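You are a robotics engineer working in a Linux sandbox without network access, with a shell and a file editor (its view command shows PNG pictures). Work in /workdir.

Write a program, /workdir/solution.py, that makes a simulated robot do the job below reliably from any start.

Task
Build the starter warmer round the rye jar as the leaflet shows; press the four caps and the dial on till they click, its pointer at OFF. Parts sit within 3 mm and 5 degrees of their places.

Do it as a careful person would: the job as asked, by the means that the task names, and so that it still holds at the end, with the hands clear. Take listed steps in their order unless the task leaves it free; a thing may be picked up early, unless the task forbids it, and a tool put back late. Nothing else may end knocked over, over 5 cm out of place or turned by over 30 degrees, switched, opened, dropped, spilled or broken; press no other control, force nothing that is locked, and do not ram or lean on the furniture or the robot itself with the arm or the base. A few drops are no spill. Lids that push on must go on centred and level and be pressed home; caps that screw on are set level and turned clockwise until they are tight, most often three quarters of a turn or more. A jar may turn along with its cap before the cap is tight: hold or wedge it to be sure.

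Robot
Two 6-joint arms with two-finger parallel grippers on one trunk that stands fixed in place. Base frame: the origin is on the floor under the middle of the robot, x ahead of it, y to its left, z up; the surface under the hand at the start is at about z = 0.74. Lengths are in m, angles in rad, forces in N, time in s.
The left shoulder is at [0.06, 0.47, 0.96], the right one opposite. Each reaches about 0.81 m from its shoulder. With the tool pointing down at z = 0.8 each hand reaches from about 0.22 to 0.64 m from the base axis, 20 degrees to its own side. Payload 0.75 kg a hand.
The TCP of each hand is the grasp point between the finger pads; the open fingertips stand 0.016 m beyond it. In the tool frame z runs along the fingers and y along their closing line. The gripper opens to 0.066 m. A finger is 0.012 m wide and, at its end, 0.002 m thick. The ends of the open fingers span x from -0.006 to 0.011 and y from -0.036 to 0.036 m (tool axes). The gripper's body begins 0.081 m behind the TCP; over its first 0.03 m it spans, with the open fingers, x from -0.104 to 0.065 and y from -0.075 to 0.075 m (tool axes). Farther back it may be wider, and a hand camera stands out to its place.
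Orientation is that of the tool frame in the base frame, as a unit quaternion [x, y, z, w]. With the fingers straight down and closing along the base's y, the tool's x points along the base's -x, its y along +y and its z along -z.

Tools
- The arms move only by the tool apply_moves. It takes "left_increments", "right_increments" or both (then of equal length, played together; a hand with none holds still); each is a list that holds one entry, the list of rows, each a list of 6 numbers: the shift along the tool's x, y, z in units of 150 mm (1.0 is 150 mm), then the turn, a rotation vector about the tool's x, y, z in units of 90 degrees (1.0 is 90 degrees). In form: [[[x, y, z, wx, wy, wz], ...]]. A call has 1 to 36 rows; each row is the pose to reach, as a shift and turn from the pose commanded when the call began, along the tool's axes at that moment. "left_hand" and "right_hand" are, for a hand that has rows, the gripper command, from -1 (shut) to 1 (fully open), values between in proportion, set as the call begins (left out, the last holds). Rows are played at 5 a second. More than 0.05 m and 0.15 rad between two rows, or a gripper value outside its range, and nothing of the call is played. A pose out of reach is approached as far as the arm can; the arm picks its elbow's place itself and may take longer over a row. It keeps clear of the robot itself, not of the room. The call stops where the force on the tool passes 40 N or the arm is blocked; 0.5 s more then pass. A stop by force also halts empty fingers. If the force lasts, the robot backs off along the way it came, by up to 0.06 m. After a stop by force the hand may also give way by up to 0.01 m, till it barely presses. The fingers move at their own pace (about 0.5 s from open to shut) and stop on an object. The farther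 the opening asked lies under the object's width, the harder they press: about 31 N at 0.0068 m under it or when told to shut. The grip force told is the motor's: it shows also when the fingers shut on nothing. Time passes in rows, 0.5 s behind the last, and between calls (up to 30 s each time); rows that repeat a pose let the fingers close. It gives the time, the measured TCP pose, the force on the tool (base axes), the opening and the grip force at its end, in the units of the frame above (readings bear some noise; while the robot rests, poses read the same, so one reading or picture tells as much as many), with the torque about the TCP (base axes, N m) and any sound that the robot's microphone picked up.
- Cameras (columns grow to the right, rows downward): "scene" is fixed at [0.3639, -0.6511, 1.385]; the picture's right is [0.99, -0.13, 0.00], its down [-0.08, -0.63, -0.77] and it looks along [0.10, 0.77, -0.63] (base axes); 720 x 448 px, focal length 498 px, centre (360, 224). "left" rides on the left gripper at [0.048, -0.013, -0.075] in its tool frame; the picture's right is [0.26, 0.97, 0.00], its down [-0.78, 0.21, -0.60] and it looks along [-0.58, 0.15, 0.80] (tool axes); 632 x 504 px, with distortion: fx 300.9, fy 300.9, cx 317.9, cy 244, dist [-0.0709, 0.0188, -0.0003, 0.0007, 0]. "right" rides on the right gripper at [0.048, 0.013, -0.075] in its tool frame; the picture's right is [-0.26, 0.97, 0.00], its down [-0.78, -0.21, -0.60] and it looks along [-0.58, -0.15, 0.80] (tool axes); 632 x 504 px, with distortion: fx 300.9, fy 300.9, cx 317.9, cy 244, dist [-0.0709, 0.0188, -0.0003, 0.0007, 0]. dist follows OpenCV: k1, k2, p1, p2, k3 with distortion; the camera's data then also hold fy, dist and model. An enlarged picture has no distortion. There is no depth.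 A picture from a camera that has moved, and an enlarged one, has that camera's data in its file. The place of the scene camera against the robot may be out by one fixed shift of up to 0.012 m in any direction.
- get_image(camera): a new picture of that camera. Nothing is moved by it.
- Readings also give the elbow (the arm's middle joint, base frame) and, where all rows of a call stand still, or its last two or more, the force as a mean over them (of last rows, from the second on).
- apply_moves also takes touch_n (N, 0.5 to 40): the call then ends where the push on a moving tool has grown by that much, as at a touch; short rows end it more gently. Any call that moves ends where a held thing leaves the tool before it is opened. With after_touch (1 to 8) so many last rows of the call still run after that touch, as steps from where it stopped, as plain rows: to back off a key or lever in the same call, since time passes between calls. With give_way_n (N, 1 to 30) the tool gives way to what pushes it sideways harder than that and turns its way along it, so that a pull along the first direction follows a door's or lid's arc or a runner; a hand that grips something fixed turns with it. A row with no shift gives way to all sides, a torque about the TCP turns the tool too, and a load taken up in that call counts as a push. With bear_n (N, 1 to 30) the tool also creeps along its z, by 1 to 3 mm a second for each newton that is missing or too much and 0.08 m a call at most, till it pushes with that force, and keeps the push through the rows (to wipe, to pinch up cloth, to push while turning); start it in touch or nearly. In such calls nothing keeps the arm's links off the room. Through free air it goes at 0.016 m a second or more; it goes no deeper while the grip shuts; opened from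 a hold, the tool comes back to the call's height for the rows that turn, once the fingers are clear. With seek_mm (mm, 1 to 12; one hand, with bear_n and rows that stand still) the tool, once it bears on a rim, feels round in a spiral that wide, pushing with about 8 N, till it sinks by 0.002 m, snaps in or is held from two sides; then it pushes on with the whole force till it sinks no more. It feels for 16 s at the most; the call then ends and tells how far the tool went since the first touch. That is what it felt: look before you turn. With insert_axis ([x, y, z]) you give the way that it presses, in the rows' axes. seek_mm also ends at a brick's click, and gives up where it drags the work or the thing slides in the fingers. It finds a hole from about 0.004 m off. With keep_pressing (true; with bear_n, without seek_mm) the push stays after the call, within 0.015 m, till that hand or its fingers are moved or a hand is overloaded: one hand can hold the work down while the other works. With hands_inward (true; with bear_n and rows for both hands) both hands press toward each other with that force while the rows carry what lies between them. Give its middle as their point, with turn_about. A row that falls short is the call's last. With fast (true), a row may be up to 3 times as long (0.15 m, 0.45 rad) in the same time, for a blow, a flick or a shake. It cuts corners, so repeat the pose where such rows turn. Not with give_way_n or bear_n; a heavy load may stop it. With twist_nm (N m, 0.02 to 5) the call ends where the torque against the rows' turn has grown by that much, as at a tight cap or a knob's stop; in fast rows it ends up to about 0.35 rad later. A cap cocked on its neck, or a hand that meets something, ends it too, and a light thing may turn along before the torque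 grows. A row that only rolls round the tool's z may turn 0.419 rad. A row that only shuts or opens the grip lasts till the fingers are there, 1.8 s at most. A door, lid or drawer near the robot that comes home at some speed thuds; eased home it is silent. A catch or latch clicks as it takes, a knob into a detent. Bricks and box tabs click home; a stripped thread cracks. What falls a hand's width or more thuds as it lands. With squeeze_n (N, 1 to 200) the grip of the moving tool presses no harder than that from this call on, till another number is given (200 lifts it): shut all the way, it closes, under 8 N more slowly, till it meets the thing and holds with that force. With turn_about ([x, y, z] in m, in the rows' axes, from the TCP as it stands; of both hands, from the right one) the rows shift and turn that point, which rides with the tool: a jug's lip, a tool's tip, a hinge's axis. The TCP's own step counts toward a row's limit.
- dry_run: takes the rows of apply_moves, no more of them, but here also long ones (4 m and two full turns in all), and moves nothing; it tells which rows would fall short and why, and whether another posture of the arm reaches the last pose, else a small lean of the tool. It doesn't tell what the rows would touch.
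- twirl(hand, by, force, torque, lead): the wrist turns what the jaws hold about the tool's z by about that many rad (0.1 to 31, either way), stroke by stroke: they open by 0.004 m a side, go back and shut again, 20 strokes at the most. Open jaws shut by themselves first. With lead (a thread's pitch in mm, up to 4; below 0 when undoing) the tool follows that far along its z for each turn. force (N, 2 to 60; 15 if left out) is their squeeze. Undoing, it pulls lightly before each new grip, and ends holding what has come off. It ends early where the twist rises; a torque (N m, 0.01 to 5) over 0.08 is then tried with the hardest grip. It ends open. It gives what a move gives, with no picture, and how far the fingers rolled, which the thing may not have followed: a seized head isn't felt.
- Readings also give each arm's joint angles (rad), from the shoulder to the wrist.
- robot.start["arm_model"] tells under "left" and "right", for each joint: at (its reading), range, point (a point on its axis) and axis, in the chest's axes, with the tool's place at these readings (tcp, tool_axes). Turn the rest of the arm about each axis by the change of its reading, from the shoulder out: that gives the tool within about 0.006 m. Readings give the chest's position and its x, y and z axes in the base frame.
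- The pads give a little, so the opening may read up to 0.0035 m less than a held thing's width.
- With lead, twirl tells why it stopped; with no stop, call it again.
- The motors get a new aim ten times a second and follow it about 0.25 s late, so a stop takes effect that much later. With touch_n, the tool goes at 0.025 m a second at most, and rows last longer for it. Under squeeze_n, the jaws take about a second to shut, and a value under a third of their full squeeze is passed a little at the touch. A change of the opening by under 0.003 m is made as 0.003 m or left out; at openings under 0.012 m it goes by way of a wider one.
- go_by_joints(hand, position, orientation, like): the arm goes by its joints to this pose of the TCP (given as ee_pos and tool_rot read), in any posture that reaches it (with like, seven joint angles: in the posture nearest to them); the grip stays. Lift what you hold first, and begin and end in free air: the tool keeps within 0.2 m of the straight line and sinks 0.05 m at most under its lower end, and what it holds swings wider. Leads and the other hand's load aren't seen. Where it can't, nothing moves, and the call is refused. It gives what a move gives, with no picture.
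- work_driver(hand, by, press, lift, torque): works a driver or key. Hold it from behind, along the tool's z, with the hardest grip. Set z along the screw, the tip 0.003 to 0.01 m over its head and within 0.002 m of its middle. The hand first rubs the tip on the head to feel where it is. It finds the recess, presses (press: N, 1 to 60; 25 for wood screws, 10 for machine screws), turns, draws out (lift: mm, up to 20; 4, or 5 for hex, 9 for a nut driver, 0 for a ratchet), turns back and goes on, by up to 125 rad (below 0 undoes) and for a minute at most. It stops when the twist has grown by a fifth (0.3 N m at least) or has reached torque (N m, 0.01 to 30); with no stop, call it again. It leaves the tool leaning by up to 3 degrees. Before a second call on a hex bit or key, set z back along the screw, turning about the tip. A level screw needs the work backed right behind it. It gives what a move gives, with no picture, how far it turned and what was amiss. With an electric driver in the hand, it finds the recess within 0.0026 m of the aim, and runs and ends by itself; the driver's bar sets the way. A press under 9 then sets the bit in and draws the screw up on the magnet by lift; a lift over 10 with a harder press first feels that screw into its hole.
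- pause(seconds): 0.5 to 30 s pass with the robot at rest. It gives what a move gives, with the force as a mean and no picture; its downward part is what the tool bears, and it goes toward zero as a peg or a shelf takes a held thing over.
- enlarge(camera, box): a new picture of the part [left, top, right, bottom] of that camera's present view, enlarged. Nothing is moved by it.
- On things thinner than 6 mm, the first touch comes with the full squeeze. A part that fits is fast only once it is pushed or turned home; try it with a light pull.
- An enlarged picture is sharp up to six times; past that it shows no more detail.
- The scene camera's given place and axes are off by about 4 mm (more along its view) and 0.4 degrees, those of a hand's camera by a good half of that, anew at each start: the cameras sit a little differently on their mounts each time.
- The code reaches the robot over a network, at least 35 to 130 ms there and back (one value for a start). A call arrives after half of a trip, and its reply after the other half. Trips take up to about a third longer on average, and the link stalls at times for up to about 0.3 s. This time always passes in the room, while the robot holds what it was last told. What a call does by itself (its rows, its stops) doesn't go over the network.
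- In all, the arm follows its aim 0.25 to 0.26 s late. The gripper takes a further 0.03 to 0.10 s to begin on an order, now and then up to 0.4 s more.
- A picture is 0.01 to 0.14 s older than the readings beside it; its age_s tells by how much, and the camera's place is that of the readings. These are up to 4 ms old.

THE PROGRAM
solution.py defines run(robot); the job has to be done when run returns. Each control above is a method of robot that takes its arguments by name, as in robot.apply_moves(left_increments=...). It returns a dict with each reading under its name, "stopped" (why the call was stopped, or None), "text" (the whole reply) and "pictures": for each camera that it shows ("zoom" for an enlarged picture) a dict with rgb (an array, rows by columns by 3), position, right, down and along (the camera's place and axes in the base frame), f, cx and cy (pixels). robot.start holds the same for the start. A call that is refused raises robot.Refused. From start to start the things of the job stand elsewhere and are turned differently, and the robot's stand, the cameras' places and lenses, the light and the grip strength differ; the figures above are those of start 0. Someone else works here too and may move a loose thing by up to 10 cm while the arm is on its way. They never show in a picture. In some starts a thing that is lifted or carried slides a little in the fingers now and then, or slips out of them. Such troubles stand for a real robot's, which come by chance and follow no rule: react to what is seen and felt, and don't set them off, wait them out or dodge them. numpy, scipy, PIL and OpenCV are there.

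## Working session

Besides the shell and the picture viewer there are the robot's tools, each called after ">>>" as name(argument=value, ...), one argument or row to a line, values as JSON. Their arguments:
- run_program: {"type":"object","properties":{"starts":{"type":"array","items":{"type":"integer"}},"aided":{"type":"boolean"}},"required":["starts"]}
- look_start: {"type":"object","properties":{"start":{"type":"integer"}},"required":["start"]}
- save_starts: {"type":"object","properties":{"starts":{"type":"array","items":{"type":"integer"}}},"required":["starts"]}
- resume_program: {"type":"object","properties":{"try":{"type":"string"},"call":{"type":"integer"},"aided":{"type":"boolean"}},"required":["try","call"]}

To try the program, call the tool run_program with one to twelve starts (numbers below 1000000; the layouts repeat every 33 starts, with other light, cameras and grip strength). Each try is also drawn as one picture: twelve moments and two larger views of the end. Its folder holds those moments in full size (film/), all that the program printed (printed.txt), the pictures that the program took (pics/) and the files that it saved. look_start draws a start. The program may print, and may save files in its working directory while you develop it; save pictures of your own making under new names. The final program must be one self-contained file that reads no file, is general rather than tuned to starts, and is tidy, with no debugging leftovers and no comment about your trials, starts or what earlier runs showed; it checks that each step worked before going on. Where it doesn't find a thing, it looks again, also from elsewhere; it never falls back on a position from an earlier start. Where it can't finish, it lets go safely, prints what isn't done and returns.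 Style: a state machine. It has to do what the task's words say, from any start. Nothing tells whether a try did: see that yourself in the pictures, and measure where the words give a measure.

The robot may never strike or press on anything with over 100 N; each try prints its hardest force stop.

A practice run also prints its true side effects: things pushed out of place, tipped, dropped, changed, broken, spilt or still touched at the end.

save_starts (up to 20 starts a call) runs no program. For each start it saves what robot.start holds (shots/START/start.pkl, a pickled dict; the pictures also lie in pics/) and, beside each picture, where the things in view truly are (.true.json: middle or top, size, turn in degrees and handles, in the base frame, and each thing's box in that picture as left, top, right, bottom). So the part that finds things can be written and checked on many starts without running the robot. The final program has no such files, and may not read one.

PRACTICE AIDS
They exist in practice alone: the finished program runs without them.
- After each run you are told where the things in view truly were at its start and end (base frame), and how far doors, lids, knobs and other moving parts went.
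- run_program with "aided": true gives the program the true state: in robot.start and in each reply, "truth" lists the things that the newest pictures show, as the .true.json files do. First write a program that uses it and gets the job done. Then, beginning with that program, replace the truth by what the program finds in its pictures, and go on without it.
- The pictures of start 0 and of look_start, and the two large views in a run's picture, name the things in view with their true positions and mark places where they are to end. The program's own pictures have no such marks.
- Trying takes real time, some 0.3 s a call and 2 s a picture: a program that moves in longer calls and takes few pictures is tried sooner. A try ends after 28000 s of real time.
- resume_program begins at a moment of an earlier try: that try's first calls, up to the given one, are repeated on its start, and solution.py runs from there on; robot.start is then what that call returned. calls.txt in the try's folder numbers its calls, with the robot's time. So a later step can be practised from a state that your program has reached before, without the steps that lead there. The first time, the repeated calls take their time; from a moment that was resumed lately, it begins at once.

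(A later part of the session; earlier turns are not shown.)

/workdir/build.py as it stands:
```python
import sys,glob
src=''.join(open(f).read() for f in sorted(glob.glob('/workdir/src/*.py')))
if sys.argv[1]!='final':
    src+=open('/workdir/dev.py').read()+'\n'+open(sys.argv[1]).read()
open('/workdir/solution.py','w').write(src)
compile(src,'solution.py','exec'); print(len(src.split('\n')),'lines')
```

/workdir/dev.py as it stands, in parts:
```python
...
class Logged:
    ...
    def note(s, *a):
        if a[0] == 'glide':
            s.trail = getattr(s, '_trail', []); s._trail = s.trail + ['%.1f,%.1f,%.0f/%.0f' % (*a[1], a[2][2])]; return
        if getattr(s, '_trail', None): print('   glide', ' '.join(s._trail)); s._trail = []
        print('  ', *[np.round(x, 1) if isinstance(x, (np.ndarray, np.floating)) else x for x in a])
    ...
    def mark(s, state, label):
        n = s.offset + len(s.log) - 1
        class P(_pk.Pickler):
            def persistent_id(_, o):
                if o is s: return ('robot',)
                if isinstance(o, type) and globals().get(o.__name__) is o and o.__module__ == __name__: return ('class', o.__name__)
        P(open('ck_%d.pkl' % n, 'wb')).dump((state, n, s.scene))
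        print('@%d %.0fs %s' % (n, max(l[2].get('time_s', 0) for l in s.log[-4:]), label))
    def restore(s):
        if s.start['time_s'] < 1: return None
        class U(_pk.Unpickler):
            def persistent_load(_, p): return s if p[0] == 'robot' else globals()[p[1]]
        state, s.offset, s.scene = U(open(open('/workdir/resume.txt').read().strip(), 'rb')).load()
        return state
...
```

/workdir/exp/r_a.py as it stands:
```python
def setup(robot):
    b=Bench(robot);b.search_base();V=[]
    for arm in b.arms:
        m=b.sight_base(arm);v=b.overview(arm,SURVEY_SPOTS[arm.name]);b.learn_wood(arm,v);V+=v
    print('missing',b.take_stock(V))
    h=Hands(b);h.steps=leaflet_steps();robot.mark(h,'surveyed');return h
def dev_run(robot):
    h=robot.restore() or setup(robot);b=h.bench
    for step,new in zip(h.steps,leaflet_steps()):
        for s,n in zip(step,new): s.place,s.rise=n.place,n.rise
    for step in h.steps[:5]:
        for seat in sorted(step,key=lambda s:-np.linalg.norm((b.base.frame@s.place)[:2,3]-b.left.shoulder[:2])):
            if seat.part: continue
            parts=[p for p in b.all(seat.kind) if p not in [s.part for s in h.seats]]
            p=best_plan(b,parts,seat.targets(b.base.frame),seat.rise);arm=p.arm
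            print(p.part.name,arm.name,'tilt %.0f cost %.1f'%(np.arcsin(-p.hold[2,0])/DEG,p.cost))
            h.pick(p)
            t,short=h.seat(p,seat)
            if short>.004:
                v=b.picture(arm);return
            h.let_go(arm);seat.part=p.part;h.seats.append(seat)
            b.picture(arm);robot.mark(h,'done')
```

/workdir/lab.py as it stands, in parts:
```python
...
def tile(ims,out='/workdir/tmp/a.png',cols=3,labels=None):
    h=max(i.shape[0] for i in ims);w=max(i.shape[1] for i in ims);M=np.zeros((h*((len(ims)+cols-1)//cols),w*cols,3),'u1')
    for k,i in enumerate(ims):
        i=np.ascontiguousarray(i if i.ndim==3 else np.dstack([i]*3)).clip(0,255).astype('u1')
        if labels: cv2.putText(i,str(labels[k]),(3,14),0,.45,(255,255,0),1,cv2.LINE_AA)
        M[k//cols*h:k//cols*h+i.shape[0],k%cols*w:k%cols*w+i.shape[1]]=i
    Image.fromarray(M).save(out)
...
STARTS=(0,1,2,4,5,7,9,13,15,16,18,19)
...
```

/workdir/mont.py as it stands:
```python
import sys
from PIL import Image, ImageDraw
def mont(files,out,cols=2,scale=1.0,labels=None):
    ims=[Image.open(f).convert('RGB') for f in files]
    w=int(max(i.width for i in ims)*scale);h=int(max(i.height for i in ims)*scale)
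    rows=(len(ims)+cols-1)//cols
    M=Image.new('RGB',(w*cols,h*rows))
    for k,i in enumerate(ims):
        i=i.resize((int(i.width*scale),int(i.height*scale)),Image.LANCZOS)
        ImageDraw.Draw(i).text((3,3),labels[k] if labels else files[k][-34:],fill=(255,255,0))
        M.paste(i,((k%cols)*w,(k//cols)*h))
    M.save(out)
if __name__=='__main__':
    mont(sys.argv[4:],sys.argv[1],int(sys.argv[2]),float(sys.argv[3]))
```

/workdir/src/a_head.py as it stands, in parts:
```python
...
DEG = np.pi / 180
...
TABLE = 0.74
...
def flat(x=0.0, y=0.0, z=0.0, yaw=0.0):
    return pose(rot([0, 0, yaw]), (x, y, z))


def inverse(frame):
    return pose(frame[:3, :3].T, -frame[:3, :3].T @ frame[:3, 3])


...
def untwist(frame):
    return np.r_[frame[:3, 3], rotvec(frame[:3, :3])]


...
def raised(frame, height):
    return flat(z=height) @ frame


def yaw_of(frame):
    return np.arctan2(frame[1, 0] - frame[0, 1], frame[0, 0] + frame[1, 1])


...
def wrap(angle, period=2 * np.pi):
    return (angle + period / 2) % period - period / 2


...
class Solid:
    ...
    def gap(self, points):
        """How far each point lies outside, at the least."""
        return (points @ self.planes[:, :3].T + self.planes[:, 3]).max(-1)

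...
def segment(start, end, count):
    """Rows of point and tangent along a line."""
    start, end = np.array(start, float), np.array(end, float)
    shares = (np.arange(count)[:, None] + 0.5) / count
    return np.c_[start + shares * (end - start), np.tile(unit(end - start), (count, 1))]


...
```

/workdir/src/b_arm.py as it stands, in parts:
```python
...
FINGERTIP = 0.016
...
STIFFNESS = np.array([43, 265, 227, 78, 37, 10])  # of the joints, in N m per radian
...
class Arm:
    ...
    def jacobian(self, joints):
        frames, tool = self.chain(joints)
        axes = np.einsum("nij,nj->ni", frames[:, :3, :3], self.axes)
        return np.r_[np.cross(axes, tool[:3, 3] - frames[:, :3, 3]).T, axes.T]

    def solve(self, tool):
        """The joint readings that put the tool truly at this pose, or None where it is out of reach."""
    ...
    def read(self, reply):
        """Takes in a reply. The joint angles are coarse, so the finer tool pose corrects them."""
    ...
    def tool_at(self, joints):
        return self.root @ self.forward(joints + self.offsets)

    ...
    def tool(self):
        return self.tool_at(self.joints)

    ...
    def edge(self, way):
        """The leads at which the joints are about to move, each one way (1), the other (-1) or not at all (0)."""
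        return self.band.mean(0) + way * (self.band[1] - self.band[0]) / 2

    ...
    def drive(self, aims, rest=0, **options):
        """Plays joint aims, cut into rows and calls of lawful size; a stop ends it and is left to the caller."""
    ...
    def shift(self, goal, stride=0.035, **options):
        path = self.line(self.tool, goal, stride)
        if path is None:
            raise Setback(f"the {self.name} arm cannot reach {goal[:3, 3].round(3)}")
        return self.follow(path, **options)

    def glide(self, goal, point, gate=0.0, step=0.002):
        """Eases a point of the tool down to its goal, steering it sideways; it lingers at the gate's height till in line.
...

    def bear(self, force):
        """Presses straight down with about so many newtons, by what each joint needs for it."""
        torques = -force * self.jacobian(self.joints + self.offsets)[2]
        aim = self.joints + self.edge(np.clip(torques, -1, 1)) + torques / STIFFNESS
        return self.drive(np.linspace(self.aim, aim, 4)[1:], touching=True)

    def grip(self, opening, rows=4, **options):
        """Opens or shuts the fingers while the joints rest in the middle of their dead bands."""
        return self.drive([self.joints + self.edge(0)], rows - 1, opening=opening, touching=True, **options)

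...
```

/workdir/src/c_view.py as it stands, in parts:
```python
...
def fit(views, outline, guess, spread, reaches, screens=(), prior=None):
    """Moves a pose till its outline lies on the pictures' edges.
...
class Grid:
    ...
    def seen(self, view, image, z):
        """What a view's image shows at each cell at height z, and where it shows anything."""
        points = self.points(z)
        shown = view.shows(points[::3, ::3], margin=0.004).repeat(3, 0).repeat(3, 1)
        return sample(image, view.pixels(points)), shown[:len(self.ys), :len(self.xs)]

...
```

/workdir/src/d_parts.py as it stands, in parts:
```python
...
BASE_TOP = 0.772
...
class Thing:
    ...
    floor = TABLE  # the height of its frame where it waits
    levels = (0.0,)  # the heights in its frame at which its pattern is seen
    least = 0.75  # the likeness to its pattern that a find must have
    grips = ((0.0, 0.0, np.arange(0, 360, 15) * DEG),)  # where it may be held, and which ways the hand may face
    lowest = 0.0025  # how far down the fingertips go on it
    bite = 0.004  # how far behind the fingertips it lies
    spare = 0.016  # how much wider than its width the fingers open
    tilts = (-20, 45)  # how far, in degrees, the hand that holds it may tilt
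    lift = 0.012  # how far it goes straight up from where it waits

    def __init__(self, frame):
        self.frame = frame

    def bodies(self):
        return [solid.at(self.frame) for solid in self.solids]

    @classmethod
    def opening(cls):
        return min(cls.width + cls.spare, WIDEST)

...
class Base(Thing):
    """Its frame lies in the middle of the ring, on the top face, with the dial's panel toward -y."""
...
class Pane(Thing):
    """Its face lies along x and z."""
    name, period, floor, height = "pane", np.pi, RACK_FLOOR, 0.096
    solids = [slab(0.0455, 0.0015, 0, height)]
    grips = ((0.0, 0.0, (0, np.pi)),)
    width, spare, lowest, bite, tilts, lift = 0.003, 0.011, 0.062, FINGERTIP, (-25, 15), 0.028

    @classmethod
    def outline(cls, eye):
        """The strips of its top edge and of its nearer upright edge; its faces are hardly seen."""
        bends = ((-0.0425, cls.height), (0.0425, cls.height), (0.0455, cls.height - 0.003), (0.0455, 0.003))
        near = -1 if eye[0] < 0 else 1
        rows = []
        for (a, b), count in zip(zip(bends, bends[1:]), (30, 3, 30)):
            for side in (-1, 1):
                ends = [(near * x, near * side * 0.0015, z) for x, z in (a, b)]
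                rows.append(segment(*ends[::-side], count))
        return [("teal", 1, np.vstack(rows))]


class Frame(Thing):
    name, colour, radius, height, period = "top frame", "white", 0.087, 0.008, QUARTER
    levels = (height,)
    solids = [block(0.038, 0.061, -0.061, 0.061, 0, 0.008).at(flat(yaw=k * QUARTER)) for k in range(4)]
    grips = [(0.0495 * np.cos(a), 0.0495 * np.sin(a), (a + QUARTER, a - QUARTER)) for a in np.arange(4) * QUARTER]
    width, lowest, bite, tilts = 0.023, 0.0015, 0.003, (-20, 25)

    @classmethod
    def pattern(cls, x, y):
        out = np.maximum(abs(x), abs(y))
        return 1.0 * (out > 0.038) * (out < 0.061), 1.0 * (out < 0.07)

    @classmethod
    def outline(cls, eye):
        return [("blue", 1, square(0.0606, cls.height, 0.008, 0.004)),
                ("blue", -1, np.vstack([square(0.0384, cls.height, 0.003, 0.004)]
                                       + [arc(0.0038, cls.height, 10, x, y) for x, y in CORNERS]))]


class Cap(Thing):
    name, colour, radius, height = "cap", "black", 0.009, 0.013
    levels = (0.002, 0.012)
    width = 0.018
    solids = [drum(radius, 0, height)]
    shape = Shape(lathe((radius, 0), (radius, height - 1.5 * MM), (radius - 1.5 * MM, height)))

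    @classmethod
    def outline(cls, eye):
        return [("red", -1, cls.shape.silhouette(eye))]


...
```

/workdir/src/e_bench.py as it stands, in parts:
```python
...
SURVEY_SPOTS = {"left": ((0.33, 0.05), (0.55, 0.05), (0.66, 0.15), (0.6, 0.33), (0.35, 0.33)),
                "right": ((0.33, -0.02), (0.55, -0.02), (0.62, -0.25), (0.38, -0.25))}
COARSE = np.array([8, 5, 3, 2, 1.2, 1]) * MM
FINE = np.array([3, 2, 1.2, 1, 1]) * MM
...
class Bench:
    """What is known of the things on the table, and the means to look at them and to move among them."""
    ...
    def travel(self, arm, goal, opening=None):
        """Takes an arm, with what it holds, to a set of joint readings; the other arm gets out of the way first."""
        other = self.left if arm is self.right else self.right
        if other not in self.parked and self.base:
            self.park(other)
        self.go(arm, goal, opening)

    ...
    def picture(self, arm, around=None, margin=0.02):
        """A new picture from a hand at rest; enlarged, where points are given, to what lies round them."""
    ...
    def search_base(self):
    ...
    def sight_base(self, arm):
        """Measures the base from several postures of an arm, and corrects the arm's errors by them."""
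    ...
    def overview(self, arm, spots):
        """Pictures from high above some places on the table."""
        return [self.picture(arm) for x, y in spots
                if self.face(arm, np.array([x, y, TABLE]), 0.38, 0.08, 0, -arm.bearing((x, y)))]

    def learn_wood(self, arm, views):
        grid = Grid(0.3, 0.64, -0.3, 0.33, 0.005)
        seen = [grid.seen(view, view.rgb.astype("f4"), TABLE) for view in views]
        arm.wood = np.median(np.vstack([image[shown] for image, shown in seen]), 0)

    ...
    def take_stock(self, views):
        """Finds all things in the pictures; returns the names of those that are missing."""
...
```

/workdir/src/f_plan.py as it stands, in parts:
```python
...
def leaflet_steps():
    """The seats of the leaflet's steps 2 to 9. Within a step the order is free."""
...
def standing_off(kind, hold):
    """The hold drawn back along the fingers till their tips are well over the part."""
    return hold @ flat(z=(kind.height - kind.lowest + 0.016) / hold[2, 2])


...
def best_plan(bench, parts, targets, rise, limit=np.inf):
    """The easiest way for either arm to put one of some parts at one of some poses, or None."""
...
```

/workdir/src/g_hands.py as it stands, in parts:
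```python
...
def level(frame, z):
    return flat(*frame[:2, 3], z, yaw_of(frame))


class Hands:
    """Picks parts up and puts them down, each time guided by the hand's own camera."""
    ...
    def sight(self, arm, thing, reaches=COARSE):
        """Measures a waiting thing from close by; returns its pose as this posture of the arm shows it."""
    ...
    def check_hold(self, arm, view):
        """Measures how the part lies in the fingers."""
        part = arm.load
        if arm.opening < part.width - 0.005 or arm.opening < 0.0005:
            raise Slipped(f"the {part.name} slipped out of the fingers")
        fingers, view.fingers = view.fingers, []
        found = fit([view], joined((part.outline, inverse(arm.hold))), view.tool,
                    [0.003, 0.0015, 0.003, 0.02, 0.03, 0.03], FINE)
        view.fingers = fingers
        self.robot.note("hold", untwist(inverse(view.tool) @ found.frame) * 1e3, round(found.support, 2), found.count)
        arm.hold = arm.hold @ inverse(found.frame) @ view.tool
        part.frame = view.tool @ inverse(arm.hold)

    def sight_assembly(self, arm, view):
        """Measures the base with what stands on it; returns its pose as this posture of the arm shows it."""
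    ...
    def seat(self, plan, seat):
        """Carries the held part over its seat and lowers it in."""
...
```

View /workdir/tmp/a.png

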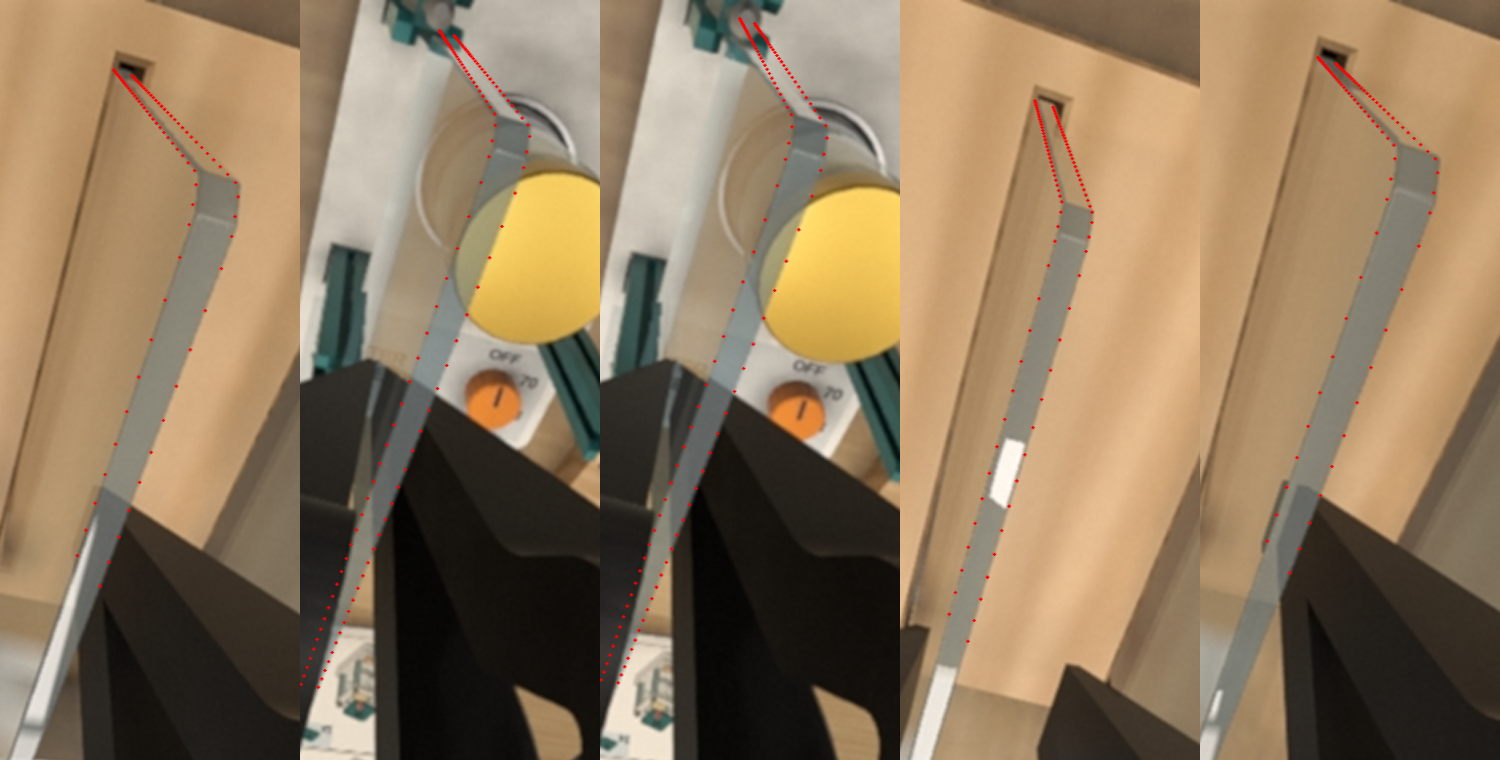

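```bash
cd /workdir; python3 - <<'E'
p='src/d_parts.py';s=open(p).read()
old=s[s.index('        """The strips of its top edge'):s.index("class Frame(Thing)")]
new='''        """The strip of its top edge with the nearer bevel; its faces are hardly seen."""
        bends = [(-0.03, cls.height), (0.02, cls.height), (0.0425, cls.height), (0.0455, cls.height - 0.003)]
        rim = np.array([(x, -0.0015, z) for x, z in bends] + [(x, 0.0015, z) for x, z in bends[::-1]])
        rim[:, :2] *= -1 if eye[0] < 0 else 1
        return [("teal", 1, np.vstack([segment(a, b, count) for a, b, count in zip(rim, rim[1:], (12, 16, 3, 8, 3, 16, 12))]))]


'''
s=s.replace(old,new)
s=s.replace('''    lift = 0.012  # how far it goes straight up from where it waits
''','''    lift = 0.012  # how far it goes straight up from where it waits
    swing = 0.03  # how far it may have turned between the fingers, as far as a picture can tell
''')
s=s.replace('''    width, spare, lowest, bite, tilts, lift = 0.003, 0.011, 0.062, FINGERTIP, (-25, 15), 0.028
''','''    width, spare, lowest, bite, tilts, lift, swing = 0.003, 0.011, 0.062, FINGERTIP, (-25, 15), 0.028, 0.004
''')
s=s.replace("    width = 0.018\n","    width, lowest = 0.018, 0.004\n")
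open(p,'w').write(s)
p='src/g_hands.py';s=open(p).read()
s=s.replace("[0.003, 0.0015, 0.003, 0.02, 0.03, 0.03], FINE)","[0.003, 0.0015, 0.003, part.swing / 2, part.swing, 0.03], FINE)")
open(p,'w').write(s)
p='src/b_arm.py';s=open(p).read()
old=s[s.index("    def bear(self"):s.index("    def grip(self")]
new='''    def bear(self, forces):
        """Presses straight down with each of some forces in turn, till something clicks; tells whether it did."""
        anchor, levers = self.joints, -self.jacobian(self.joints + self.offsets)[2]
        for force in forces:
            aim = anchor + self.edge(np.clip(force * levers, -1, 1)) + force * levers / STIFFNESS
            reply = self.drive(np.linspace(self.aim, aim, 4)[1:], touching=True)
            self.robot.note("bear", force, self.force, (self.tool[:3, 3] - self.tool_at(anchor)[:3, 3]) * 1e3, (self.joints - anchor) * 1e3)
            clicked = any(sound in reply["text"] for sound in ("snap", "click"))
            if clicked or reply["stopped"]:
                break
        return clicked

'''
s=s.replace(old,new)
open(p,'w').write(s)
s=open('exp/r_a.py').read()
s=s.replace("h.steps[:5]","h.steps").replace('''            if short>.004:
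                v=b.picture(arm);return''','''            if seat.kind in(Cap,Dial):
                arm.bear((8,14,20,26));arm.grip(None);v=b.picture(arm);h.check_hold(arm,v)
                robot.note('at',untwist(inverse(h.sight_assembly(arm,v)@seat.place)@arm.load.frame)*1e3);p.part.frame=b.base.frame@seat.place
            elif short>.004:
                v=b.picture(arm);return''')
open('exp/r_a.py','w').write(s)
E
echo /workdir/runs/019_start0/ck_363.pkl > resume.txt; python3 build.py exp/r_a.py
```

```text
1549 lines
```

>>> resume_program(
  try="019_start0",
  call=363,
)

```text
start 0: the program ran to its end; ended at 850 s after 358 calls; force stops 0; side effects: none; picture: runs/020_start0/film.png
truly, at the start (base frame, m): warmer base middle [0.378, 0.064, 0.762], turned 93.0 degrees; heat plate middle [0.338, 0.223, 0.746], turned -98.0 degrees; rye starter jar middle [0.548, -0.014, 0.778], turned 30.0 degrees; corner post middle [0.446, 0.35, 0.813], turned -90.0 degrees; warmer pane middle [0.432, 0.239, 0.794], turned -94.0 degrees; corner post middle [0.496, 0.35, 0.813], turned -90.0 degrees; warmer pane middle [0.477, 0.236, 0.794], turned -94.0 degrees; corner post middle [0.546, 0.35, 0.813], turned -90.0 degrees; warmer pane middle [0.522, 0.233, 0.794], turned -94.0 degrees; corner post middle [0.596, 0.35, 0.813], turned -90.0 degrees; warmer pane middle [0.567, 0.23, 0.794], turned -94.0 degrees; top frame middle [0.449, -0.206, 0.744], turned 148.0 degrees; warmer lid middle [0.606, -0.122, 0.755], turned 71.0 degrees; post cap middle [0.293, -0.072, 0.746], turned -91.0 degrees; post cap middle [0.334, -0.049, 0.746], turned -169.0 degrees; post cap middle [0.333, -0.093, 0.746], turned -34.0 degrees
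truly, at the end (base frame, m): warmer base middle [0.378, 0.064, 0.762], turned 93.0 degrees; heat plate middle [0.35, 0.063, 0.779], turned -127.0 degrees; rye starter jar middle [0.35, 0.064, 0.823], turned 48.0 degrees; corner post middle [0.297, 0.111, 0.818], turned -177.0 degrees; warmer pane middle [0.353, 0.013, 0.821], turned 3.0 degrees; corner post middle [0.397, 0.115, 0.818], turned -177.0 degrees; warmer pane middle [0.4, 0.066, 0.821], turned -87.0 degrees; corner post middle [0.302, 0.011, 0.818], turned -177.0 degrees; warmer pane middle [0.3, 0.061, 0.821], turned -87.0 degrees; corner post middle [0.402, 0.015, 0.818], turned -177.0 degrees; warmer pane middle [0.348, 0.113, 0.821], turned -177.0 degrees; top frame middle [0.35, 0.063, 0.874], turned 93.0 degrees; warmer lid middle [0.35, 0.064, 0.887], turned 93.0 degrees; post cap middle [0.297, 0.111, 0.884], turned -163.0 degrees; post cap middle [0.403, 0.015, 0.884], turned 28.0 degrees; post cap middle [0.302, 0.011, 0.884], turned -15.0 degrees
4,6/2 -0.2,1.7,4/3 -0.5,1.9,2/1 0.6,1.2,2/2 0.4,0.5,2/2 -0.0,0.1,-0/2
   sight cap [ 0.2  0.1 -1.4 -0.5 -0.2 -5.3] 0.98 61
   grip [  0.1   0.1   0.4 -13.9  -1.9  -0.6] 16.8
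   hold [-0.5 -0.4  1.4  1.2  2.  -1.4] 0.89 55
   base [0. 0. 0. 0. 0. 0.] 0.0 0
   hold [ 0.1  0.1 -0.2  0.2 -1.6 -0.8] 0.92 57
   base [-0.1  0.5 -0.2  0.1  0.  -0.8] 0.83 5
   glide -1.1,0.3,13/-1 -1.1,0.3,13/-1 -1.3,-0.3,11/-0 -1.6,-0.4,9/-0 -0.3,-0.4,12/-1 1.2,0.9,12/2
   down 10.2 [1.  3.5 1.9]
   bear 8 [-3.3 -6.1  7.7] [-2.7 -4.5 -5.4] [ 0.1  0.1  8.6 -0.8 20.2  0.4]
   bear 14 [-1.9 -5.3 12.5] [ -4.1  -7.6 -10.3] [ 0.1  6.5  5.1 -2.9 41.1  3.9]
   bear 20 [ 0.4  0.4 16.8] [ -6.   -9.1 -12.1] [ 1.3  7.6  5.1 -2.8 53.4  4.8]
   bear 26 [ 1.9  4.3 26.5] [ -7.6 -11.  -14.8] [ 2.5 10.9  3.2 -5.3 67.8  4.6]
   hold [ 0.2 -0.1 -3.   1.4  2.3 -3.3] 0.35 22
   base [ 0.2  1.  -0.3  0.  -0.  -0.8] 0.86 6
   at [  -13.5     7.6     0.6   -87.5    80.8 -2607.3]
@656 778s done
cap right tilt 20 cost 2.5
   sight cap [-0.1  0.9 -1.7 -0.3 -0.1 -3.7] 1.0 60
   glide -2.6,0.9,5/2 -1.5,1.0,5/3 -1.8,0.2,2/2 0.2,1.0,2/2 1.0,0.7,2/2 1.0,0.7,2/1 -0.5,-1.5,1/2 0.4,-0.5,0/2
   sight cap [-0.3 -0.2 -1.6 -0.5  0.2  4. ] 1.0 62
   grip [ 0.6 -0.3 -0.4  0.7 -5.4  0.9] 16.2
   hold [-0.6 -0.4  1.4 -1.3 -2.9  2.9] 0.82 51
   base [-0.2 -1.5 -0.3 -0.3  0.1  3.1] 0.85 46
   hold [-0.  -0.1  0.2 -2.6 -2.5  4.6] 0.85 53
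   base [ 0.1  0.1 -0.6  0.2 -0.1 -0.1] 0.88 36
   glide -0.3,-2.0,15/1 -0.4,-0.4,11/2 -1.7,-0.5,10/1 -0.4,0.2,9/2 0.5,-0.2,8/1 0.6,0.1,6/1 1.1,1.4,6/2 0.7,0.9,3/3 0.8,1.4,2/2 0.9,2.3,1/6 1.3,3.5,1/13
   down -1.2 [ 2.8  6.3 12.7]
   [687 814.0s] heard: snap
   bear 8 [ 2.6  4.5 16.2] [-0.5 -1.6 -0.9] [-0.2 -0.   1.2  0.   7.7 -0.3]
   hold [ 0.3  0.  -0.4 -0.9 -3.7  1.8] 0.85 53
   base [-0.  -0.3 -0.5 -0.   0.1 -0.3] 0.89 17
   at [    1.6     0.     -1.7    12.3   -10.3 -2879.2]
@692 818s done
lid right tilt 20 cost 2.0
   sight lid [ 1.3 -2.4 -5.1  8.2 -2.1 -1.3] 0.89 87
   glide 0.9,-0.1,3/2 1.7,0.6,3/0 0.5,0.1,1/2 0.3,-0.0,1/1 -0.0,-0.4,0/2
   sight lid [-0.6  0.2  0.1  0.1 -0.2 -0.9] 0.6 44
   grip [ 1.4 -0.1  4.9  2.6 11.6  5.1] 20.7
   hold [ 0.9  0.7 -1.6 -6.1  5.9 -0.3] 0.52 56
   base [0. 0. 0. 0. 0. 0.] 0.0 0
   hold [  0.3  -0.3   0.8  -0.6 -20.8   0.4] 0.48 51
   base [0. 0. 0. 0. 0. 0.] 0.0 0
   glide 0.8,-1.4,16/2 0.4,-1.4,14/0 -0.3,-1.5,12/-1 -0.0,0.1,12/1 -1.0,0.6,10/1 -0.9,0.5,8/1 -0.8,0.8,8/2 0.2,1.0,7/1 0.5,1.1,7/2 0.8,1.8,5/11
   down 3.5 [ 1.6  4.9 10.7]
@721 850s done
```

```bash
cd /workdir; grep -v "sight\|grip" runs/020_start0/printed.txt | cut -c1-230 | sed -n '1,200p' | grep -v "glide.*,[0-9]/[-0-9]* *$" | awk 'NR>6' | head -64; ls runs/020_start0/pics/*.png | sed 's/.*\///' | tr '\n' ' '
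```

```text
   glide -0.1,0.1,106/3 0.9,0.7,104/2 0.8,0.8,102/2 0.6,0.9,101/2 0.3,1.0,100/0 0.5,-0.4,99/3 0.6,-0.8,98/2 0.3,-0.4,95/1 0.1,-0.2,92/2 -0.0,-0.0,89/1 0.3,-0.5,84/2 0.6,-0.9,81/1 0.2,-0.5,77/2 0.1,-0.5,73/2 0.2,-0.4,69/1 -0.7,0.5,
   down -0.6 [ 1.4 -0.5  7.3]
@416 522s done
pane left tilt -0 cost 0.8
   glide 1.2,0.7,4/1 0.5,0.9,2/2 0.3,0.2,2/2 0.1,0.6,-0/2
   hold [-0.3 -0.3  0.2  0.   0.   2.2] 0.63 44
   base [ 0.3  0.   0.1 -0.2 -0.6  0.6] 0.99 135
   hold [ 0.  -0.   0.1  0.   0.   0.7] 0.77 54
   base [-0.4  0.   0.2  0.4 -0.3 -1.2] 0.96 128
   glide -0.3,0.4,107/2 -0.0,1.2,105/1 0.7,0.2,103/1 0.3,1.0,102/2 0.2,1.0,101/1 -0.3,0.8,98/2 -0.1,0.8,97/2 0.3,-0.5,97/1 0.3,-0.3,95/2 -0.1,-0.1,93/3 -0.0,-0.3,91/2 0.1,-0.4,86/2 0.2,-0.6,82/2 -0.2,-0.2,78/2 0.3,-0.8,74/2 -0.3,0
   down 0.2 [ 0.5 -1.8  7.3]
@469 573s done
pane left tilt -10 cost 1.2
   glide -0.1,-1.8,8/2 -0.1,-1.1,6/2 -0.2,0.4,4/1 -0.4,0.8,-0/1
   hold [-0.1 -0.1  0.6 -0.  -0.2  0.8] 0.83 58
   base [-0.3 -0.3 -0.1 -0.2 -0.2  2. ] 0.91 78
   hold [ 0.   0.   0.1 -0.  -0.1  0.2] 0.77 54
   base [ 0.2  0.2 -0.  -0.3 -0.1 -1.3] 0.9 69
   glide 0.6,-0.2,107/1 0.3,0.5,105/2 0.2,0.5,103/1 0.7,0.0,102/3 0.3,-0.3,101/2 0.2,-0.4,99/2 -0.5,-0.4,96/1 -0.4,-0.5,95/2 -0.1,-0.7,92/2 0.5,-0.9,89/1 0.2,-0.5,85/1 0.6,-0.7,81/2 0.8,0.2,77/1 0.5,0.6,73/2 0.7,0.6,69/2 0.3,0.9,6
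   down -0.3 [ 2.7 -2.5  9.2]
@522 628s done
top frame right tilt 5 cost 0.6
   hold [ -0.1   0.3   0.2  -1.5 -13.1   0.6] 0.5 76
   base [ 0.1 -0.1  0.1  0.2 -0.  -9.1] 0.78 7
   hold [-0.   0.  -0.   0.9  1.2  0.3] 0.52 79
   base [ 0.1 -0.   0.   0.  -0.  -0.7] 0.8 4
   down -0.8 [0.  1.  6.8]
@556 664s done
cap right tilt 10 cost 1.0
   hold [-0.6 -0.3  1.3 -0.1  0.6  0. ] 0.9 54
   base [-0.1 -0.1 -0.  -0.2  0.1  9.1] 0.96 71
   hold [ 0.1 -0.  -0.1 -1.6 -0.4  1. ] 0.92 55
   base [ 0.2  0.1  0.   0.2 -0.  -0.5] 0.93 71
   down -1.7 [ 4.   6.  12.2]
   bear 8 [-4.9 -6.3 11.6] [-0.3 -1.3 -0.1] [-2.2 -0.2  0.1  4.   6.3 -1.6]
   [586 698.7s] heard: snap
   bear 14 [-1.5 -0.7 16.9] [-0.5 -2.5 -1.2] [-3.   0.8  1.3  3.6 10.1 -2.1]
   hold [ 0.1 -0.  -0.4 -2.6 -2.8  1.5] 0.88 53
   base [-0.4 -0.  -0.2 -0.5  0.2 -0.4] 0.94 59
   at [  -0.8   -1.     1.7   14.2    4.6 -526.4]
@591 703s done
cap right tilt -5 cost 0.2
   glide -2.5,-0.5,7/2 -2.0,-0.2,4/3 -2.4,-0.6,1/1 0.9,0.8,1/2 0.4,0.4,1/2 -0.7,-0.5,-2/2
   hold [-0.5 -0.2  1.   0.8 -3.3  0.4] 0.93 56
   base [ 0.6  0.8 -0.2 -0.1 -0.   0.8] 0.83 34
   hold [-0.1  0.   0.1  2.   3.4  0.7] 0.88 53
   base [ 0.1 -0.3  0.2  0.1 -0.   1.8] 0.69 27
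   down -1.2 [2.2 4.1 5.6]
   [619 733.9s] heard: snap
   bear 8 [ 0.2 -0.7 10.6] [ 0.1 -0.8 -1.4] [ 0.  -0.1  4.7 -2.7 -2.7 -3.1]
   hold [ 0.2  0.  -0.3 -1.5 -0.7  0. ] 0.83 50
   base [-0.6 -0.2 -0.2 -0.2 -0.1 -1.2] 0.95 36
   at [   -0.4     0.3    -1.1    -6.     -2.2 -2618.9]
@624 738s done
cap right tilt 30 cost 5.1
   glide -0.5,1.4,6/2 -0.2,1.7,4/3 -0.5,1.9,2/1 0.6,1.2,2/2 0.4,0.5,2/2 -0.0,0.1,-0/2
   hold [-0.5 -0.4  1.4  1.2  2.  -1.4] 0.89 55
   base [0. 0. 0. 0. 0. 0.] 0.0 0
   hold [ 0.1  0.1 -0.2  0.2 -1.6 -0.8] 0.92 57
   base [-0.1  0.5 -0.2  0.1  0.  -0.8] 0.83 5
   glide -1.1,0.3,13/-1 -1.1,0.3,13/-1 -1.3,-0.3,11/-0 -1.6,-0.4,9/-0 -0.3,-0.4,12/-1 1.2,0.9,12/2
   down 10.2 [1.  3.5 1.9]
   bear 8 [-3.3 -6.1  7.7] [-2.7 -4.5 -5.4] [ 0.1  0.1  8.6 -0.8 20.2  0.4]
   bear 14 [-1.9 -5.3 12.5] [ -4.1  -7.6 -10.3] [ 0.1  6.5  5.1 -2.9 41.1  3.9]
408_left.png 410_zoom.png 417_zoom.png 421_left.png 424_left.png 463_left.png 465_zoom.png 472_zoom.png 476_left.png 478_left.png 518_left.png 520_zoom.png 527_zoom.png 531_left.png 533_left.png 572_left.png 575_zoom.png 585_zoom.png 589_right.png 591_right.png 607_right.png 610_zoom.png 618_zoom.png 622_right.png 624_right.png 640_right.png 643_right.png 646_zoom.png 655_zoom.png 659_right.png 661_right.png 674_right.png 677_right.png 680_zoom.png 689_zoom.png 693_right.png 695_right.png 707_right.png 710_right.png 712_zoom.png 724_zoom.png 728_right.png 730_right.png 744_right.png 747_right.png 749_zoom.png 758_zoom.png 762_right.png 764_right.png 777_right.png 
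```

```bash
cd /workdir; python3 mont.py tmp/a.png 3 0.75 runs/020_start0/pics/{585_zoom,591_right,624_right,695_right,758_zoom,777_right}.png
```

```text
(no output)
```

View /workdir/tmp/a.png

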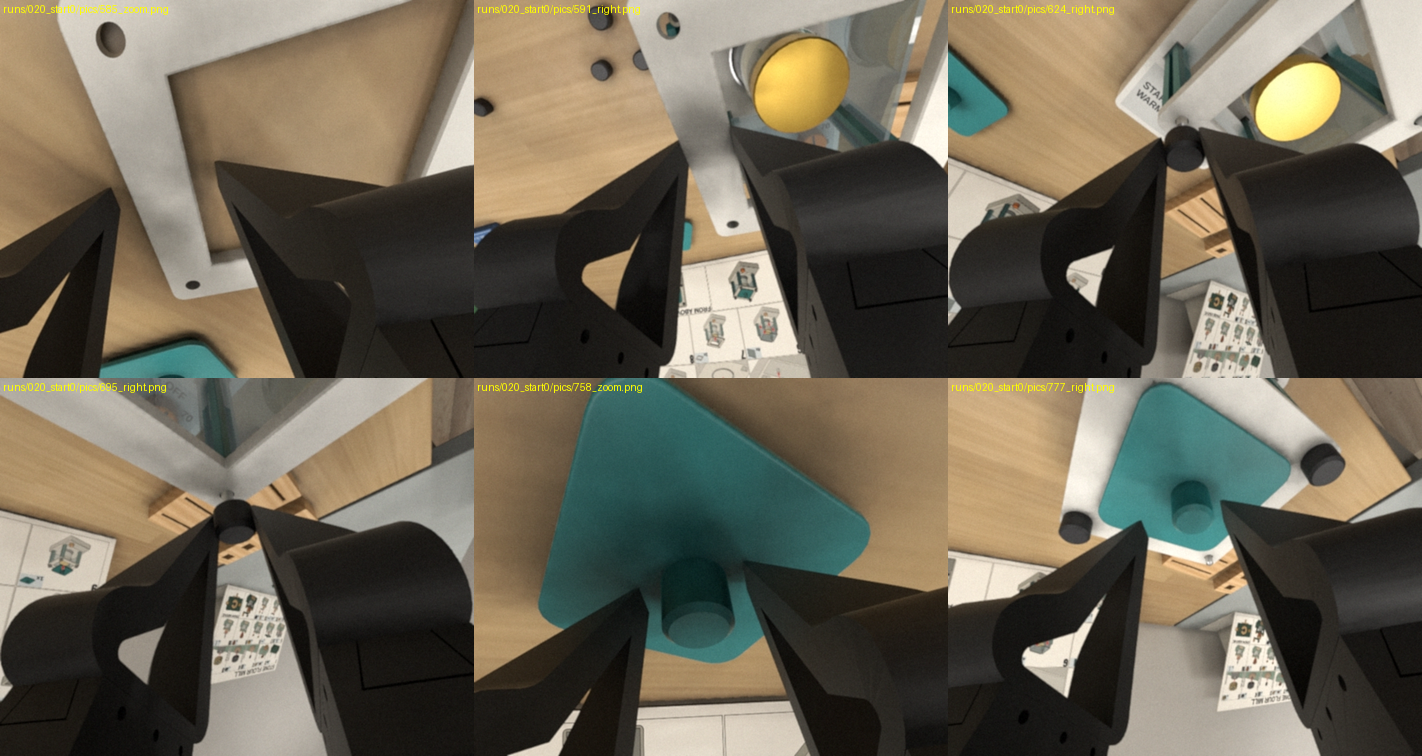

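```bash
cd /workdir
cat > exp/t_lay.py <<'E'
exec(open('/workdir/lab.py').read())
class U(pickle.Unpickler):
    def find_class(s,m,n): return globals()[n] if m=='__main__' else super().find_class(m,n)
BS=U(open('/workdir/tmp/benches.pkl','rb')).load()
def plan_view(b,extra=(),k=420):
    im=np.full((int(.66*k),int(1.1*k),3),255,'u1')
    px=lambda p:np.c_[(.56-np.atleast_2d(p)[:,1])*k,(.84-np.atleast_2d(p)[:,0])*k].astype('i4')
    yy,xx=np.mgrid[:im.shape[0],:im.shape[1]]
    P=np.c_[.84-yy.ravel()/k,.56-xx.ravel()/k,np.full(yy.size,TABLE)]
    im[(b.clutter.gap(P)<0).reshape(yy.shape)]=190
    col=dict(Base=(90,90,255),Leaflet=(220,220,150),PaneRack=(200,150,90),PostRack=(200,150,90),Dial=(255,120,0),Plate=(120,120,120),Jar=(220,180,0),Post=(0,120,120),Pane=(0,0,0),Frame=(255,0,255),Cap=(0,0,0),Lid=(0,170,170))
    for t in b.things:
        for s in t.bodies(): cv2.fillConvexPoly(im,cv2.convexHull(px(s.corners)),col[type(t).__name__])
    cv2.circle(im,tuple(px(b.base.frame[:3,3])[0]),4,(255,255,255),-1)
    for s in extra: cv2.polylines(im,[cv2.convexHull(px(s.corners))],True,(255,0,0))
    for a,r in((b.left,.53),(b.right,.6)): cv2.circle(im,tuple(px(a.shoulder)[0]),int(r*k),(255,0,0) if a is b.left else (0,160,0))
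    return im
if __name__=='__main__' and sys.argv[0].endswith('t_lay.py'):
    items=list(BS.items()) if isinstance(BS,dict) else list(zip(STARTS,BS))
    tile([plan_view(b) for n,b in items],cols=3,labels=[n for n,b in items])
E
python3 exp/t_lay.py
```

```text
(no output)
```

View /workdir/tmp/a.png

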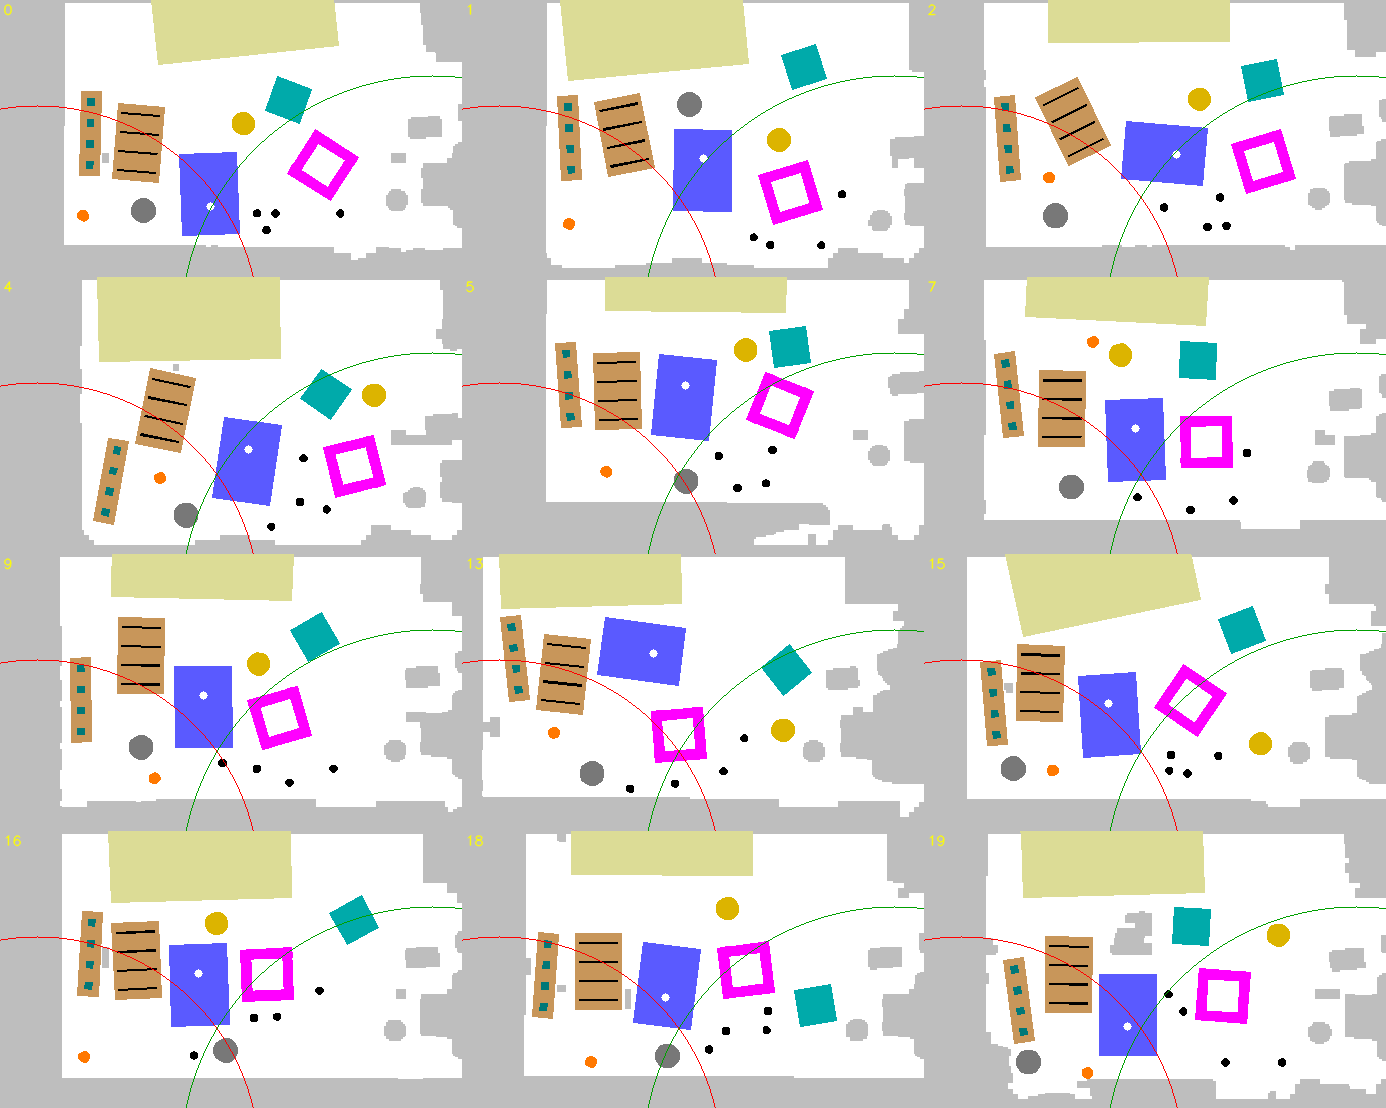

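```bash
cd /workdir; cat > exp/r_b.py <<'E'
def setup(robot):
    b=Bench(robot);b.search_base();V=[]
    for arm in b.arms:
        m=b.sight_base(arm);v=b.overview(arm,SURVEY_SPOTS[arm.name]);b.learn_wood(arm,v);V+=v
    print('missing',b.take_stock(V))
    h=Hands(b);h.steps=leaflet_steps();robot.mark(h,'surveyed');return h
def dev_run(robot):
    h=robot.restore() or setup(robot);b=h.bench;B=b.base
    F0=B.frame;F1=flat(-.09,.05)@F0;F2=flat(-.03,.04)@F1@flat(yaw=-50*DEG)
    p=best_plan(b,[B],[F1],0);arm=p.arm
    print(arm.name,p.hold[:3,3],p.cost)
    b.travel(arm,arm.solve(B.frame@standing_off(Base,p.hold)),Base.opening())
    seen=h.sight(arm,B);arm.shift(raised(seen@p.hold,.014),stride=.01);print(arm.glide(seen@p.hold,np.zeros(3),.006))
    arm.grip(0);print(arm.opening);b.picture(arm)
    for A,C in((F0,F1),(F1,F2)):
        for s in(.25,.5,.75,1):
            G=flat(*(A[:3,3]*(1-s)+C[:3,3]*s),yaw_of(A)+s*wrap(yaw_of(C)-yaw_of(A)))
            r=arm.shift(G@p.hold,stride=.006)
            v=b.picture(arm);f=fit([v],Base.outline,level(arm.tool@inverse(p.hold),BASE_TOP),[.005,.005,.002,.01,.01,.2],np.r_[.02,.012,COARSE])
            robot.note('tool',untwist(inverse(G@p.hold)@arm.tool)*1e3,'base',untwist(inverse(G)@f.frame)*1e3,round(f.support,2),arm.force,arm.opening*1e3)
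    arm.grip(Base.opening());arm.shift(raised(arm.tool,.05));b.picture(arm)
E
python3 build.py exp/r_b.py
```

```text
1545 lines
```

>>> run_program(
  starts=[1],
)

```text
start 1: the program ran to its end; ended at 144 s after 87 calls; force stops 0; side effects: none; picture: runs/021_start1/film.png
truly, at the start (base frame, m): warmer base middle [0.434, -0.01, 0.762], turned -90.0 degrees; heat plate middle [0.591, 0.023, 0.746], turned -12.0 degrees; rye starter jar middle [0.507, -0.191, 0.778], turned -102.0 degrees; corner post middle [0.434, 0.305, 0.813], turned -88.0 degrees; warmer pane middle [0.453, 0.164, 0.794], turned -79.0 degrees; corner post middle [0.484, 0.307, 0.813], turned -88.0 degrees; warmer pane middle [0.497, 0.173, 0.794], turned -79.0 degrees; corner post middle [0.534, 0.309, 0.813], turned -88.0 degrees; warmer pane middle [0.541, 0.181, 0.794], turned -79.0 degrees; corner post middle [0.584, 0.311, 0.813], turned -88.0 degrees; warmer pane middle [0.585, 0.19, 0.794], turned -79.0 degrees; top frame middle [0.383, -0.219, 0.744], turned 107.0 degrees; warmer lid middle [0.684, -0.251, 0.755], turned 108.0 degrees; post cap middle [0.275, -0.132, 0.746], turned 72.0 degrees; post cap middle [0.257, -0.171, 0.746], turned 26.0 degrees; post cap middle [0.379, -0.342, 0.746], turned 61.0 degrees
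truly, at the end (base frame, m): warmer base middle [0.337, 0.095, 0.762], turned -126.0 degrees; heat plate middle [0.591, 0.023, 0.746], turned -12.0 degrees; rye starter jar middle [0.507, -0.191, 0.778], turned -102.0 degrees; corner post middle [0.434, 0.305, 0.813], turned -88.0 degrees; warmer pane middle [0.452, 0.168, 0.794], turned -80.0 degrees; corner post middle [0.484, 0.307, 0.813], turned -88.0 degrees; warmer pane middle [0.496, 0.176, 0.794], turned -80.0 degrees; corner post middle [0.534, 0.309, 0.813], turned -88.0 degrees; warmer pane middle [0.54, 0.183, 0.794], turned -80.0 degrees; corner post middle [0.584, 0.311, 0.813], turned -88.0 degrees; warmer pane middle [0.585, 0.191, 0.794], turned -80.0 degrees; top frame middle [0.383, -0.219, 0.744], turned 107.0 degrees; warmer lid middle [0.684, -0.251, 0.755], turned 108.0 degrees; post cap middle [0.275, -0.132, 0.746], turned 72.0 degrees; post cap middle [0.257, -0.171, 0.746], turned 26.0 degrees; post cap middle [0.379, -0.342, 0.746], turned 61.0 degrees
missing []
@54 95s surveyed
left [-0.063  -0.0495  0.01  ] 0.07623415959507357
   sight base [-0.6  0.6 -0.3  0.1 -0.8  0.2] 0.92 56
-0.000282584976728506
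0.0096
   glide 0.3,1.5,8/1 1.0,0.4,7/2 0.7,0.1,7/0 -0.0,2.1,4/2 0.0,2.0,4/3 0.1,0.5,1/2 0.0,0.6,1/3 0.3,0.5,-0/4
   tool [ -6.8   3.8   1.    7.2  -8.9 -21. ] base [-5.4  8.6 -1.4  2.6 -3.4 28.7] 0.91 [10.4 -8.2 -3. ] 9.700000000000001
   tool [ -6.1   4.2   0.7  -2.9  -1.3 -25.7] base [-6.8  8.8 -1.3  2.5 -3.3 44.4] 0.94 [10.7 -6.1 -0.9] 9.700000000000001
   tool [ -1.5   3.1   0.   -8.    0.2 -16.9] base [-6.6  5.  -1.   2.3 -2.9 60.7] 0.94 [ 9.9 -4.3 -4.9] 10.0
   tool [ 0.1  0.6 -0.   3.2  1.3 -3.9] base [-2.3  1.6 -0.8  1.7 -2.7 31.5] 0.91 [ 9.4 -6.4 -4.5] 9.700000000000001
   tool [ 4.2 -5.3 -0.   7.4  6.1 -0.1] base [ -0.4   1.2  -0.8   1.9  -3.5 103.6] 0.94 [ 4.6 -7.7 -3. ] 10.8
   tool [ 2.1 -5.5 -0.2  6.1 -0.   5.4] base [ -2.2   4.9  -0.7   2.   -2.8 139.3] 0.94 [ 2.5 -7.8 -1.6] 11.4
   tool [-0.5 -3.3 -0.8  3.6 -4.   1.5] base [ -6.7   9.2   0.2  -0.   -1.9 180.4] 0.81 [ 3.4 -7.6 -2.5] 11.799999999999999
   tool [-2.6 -0.1 -1.   0.7  3.2 -7.1] base [-13.7  14.2  -0.4   1.1  -3.3 240. ] 0.97 [-3.9  0.   2.4] 12.7
```

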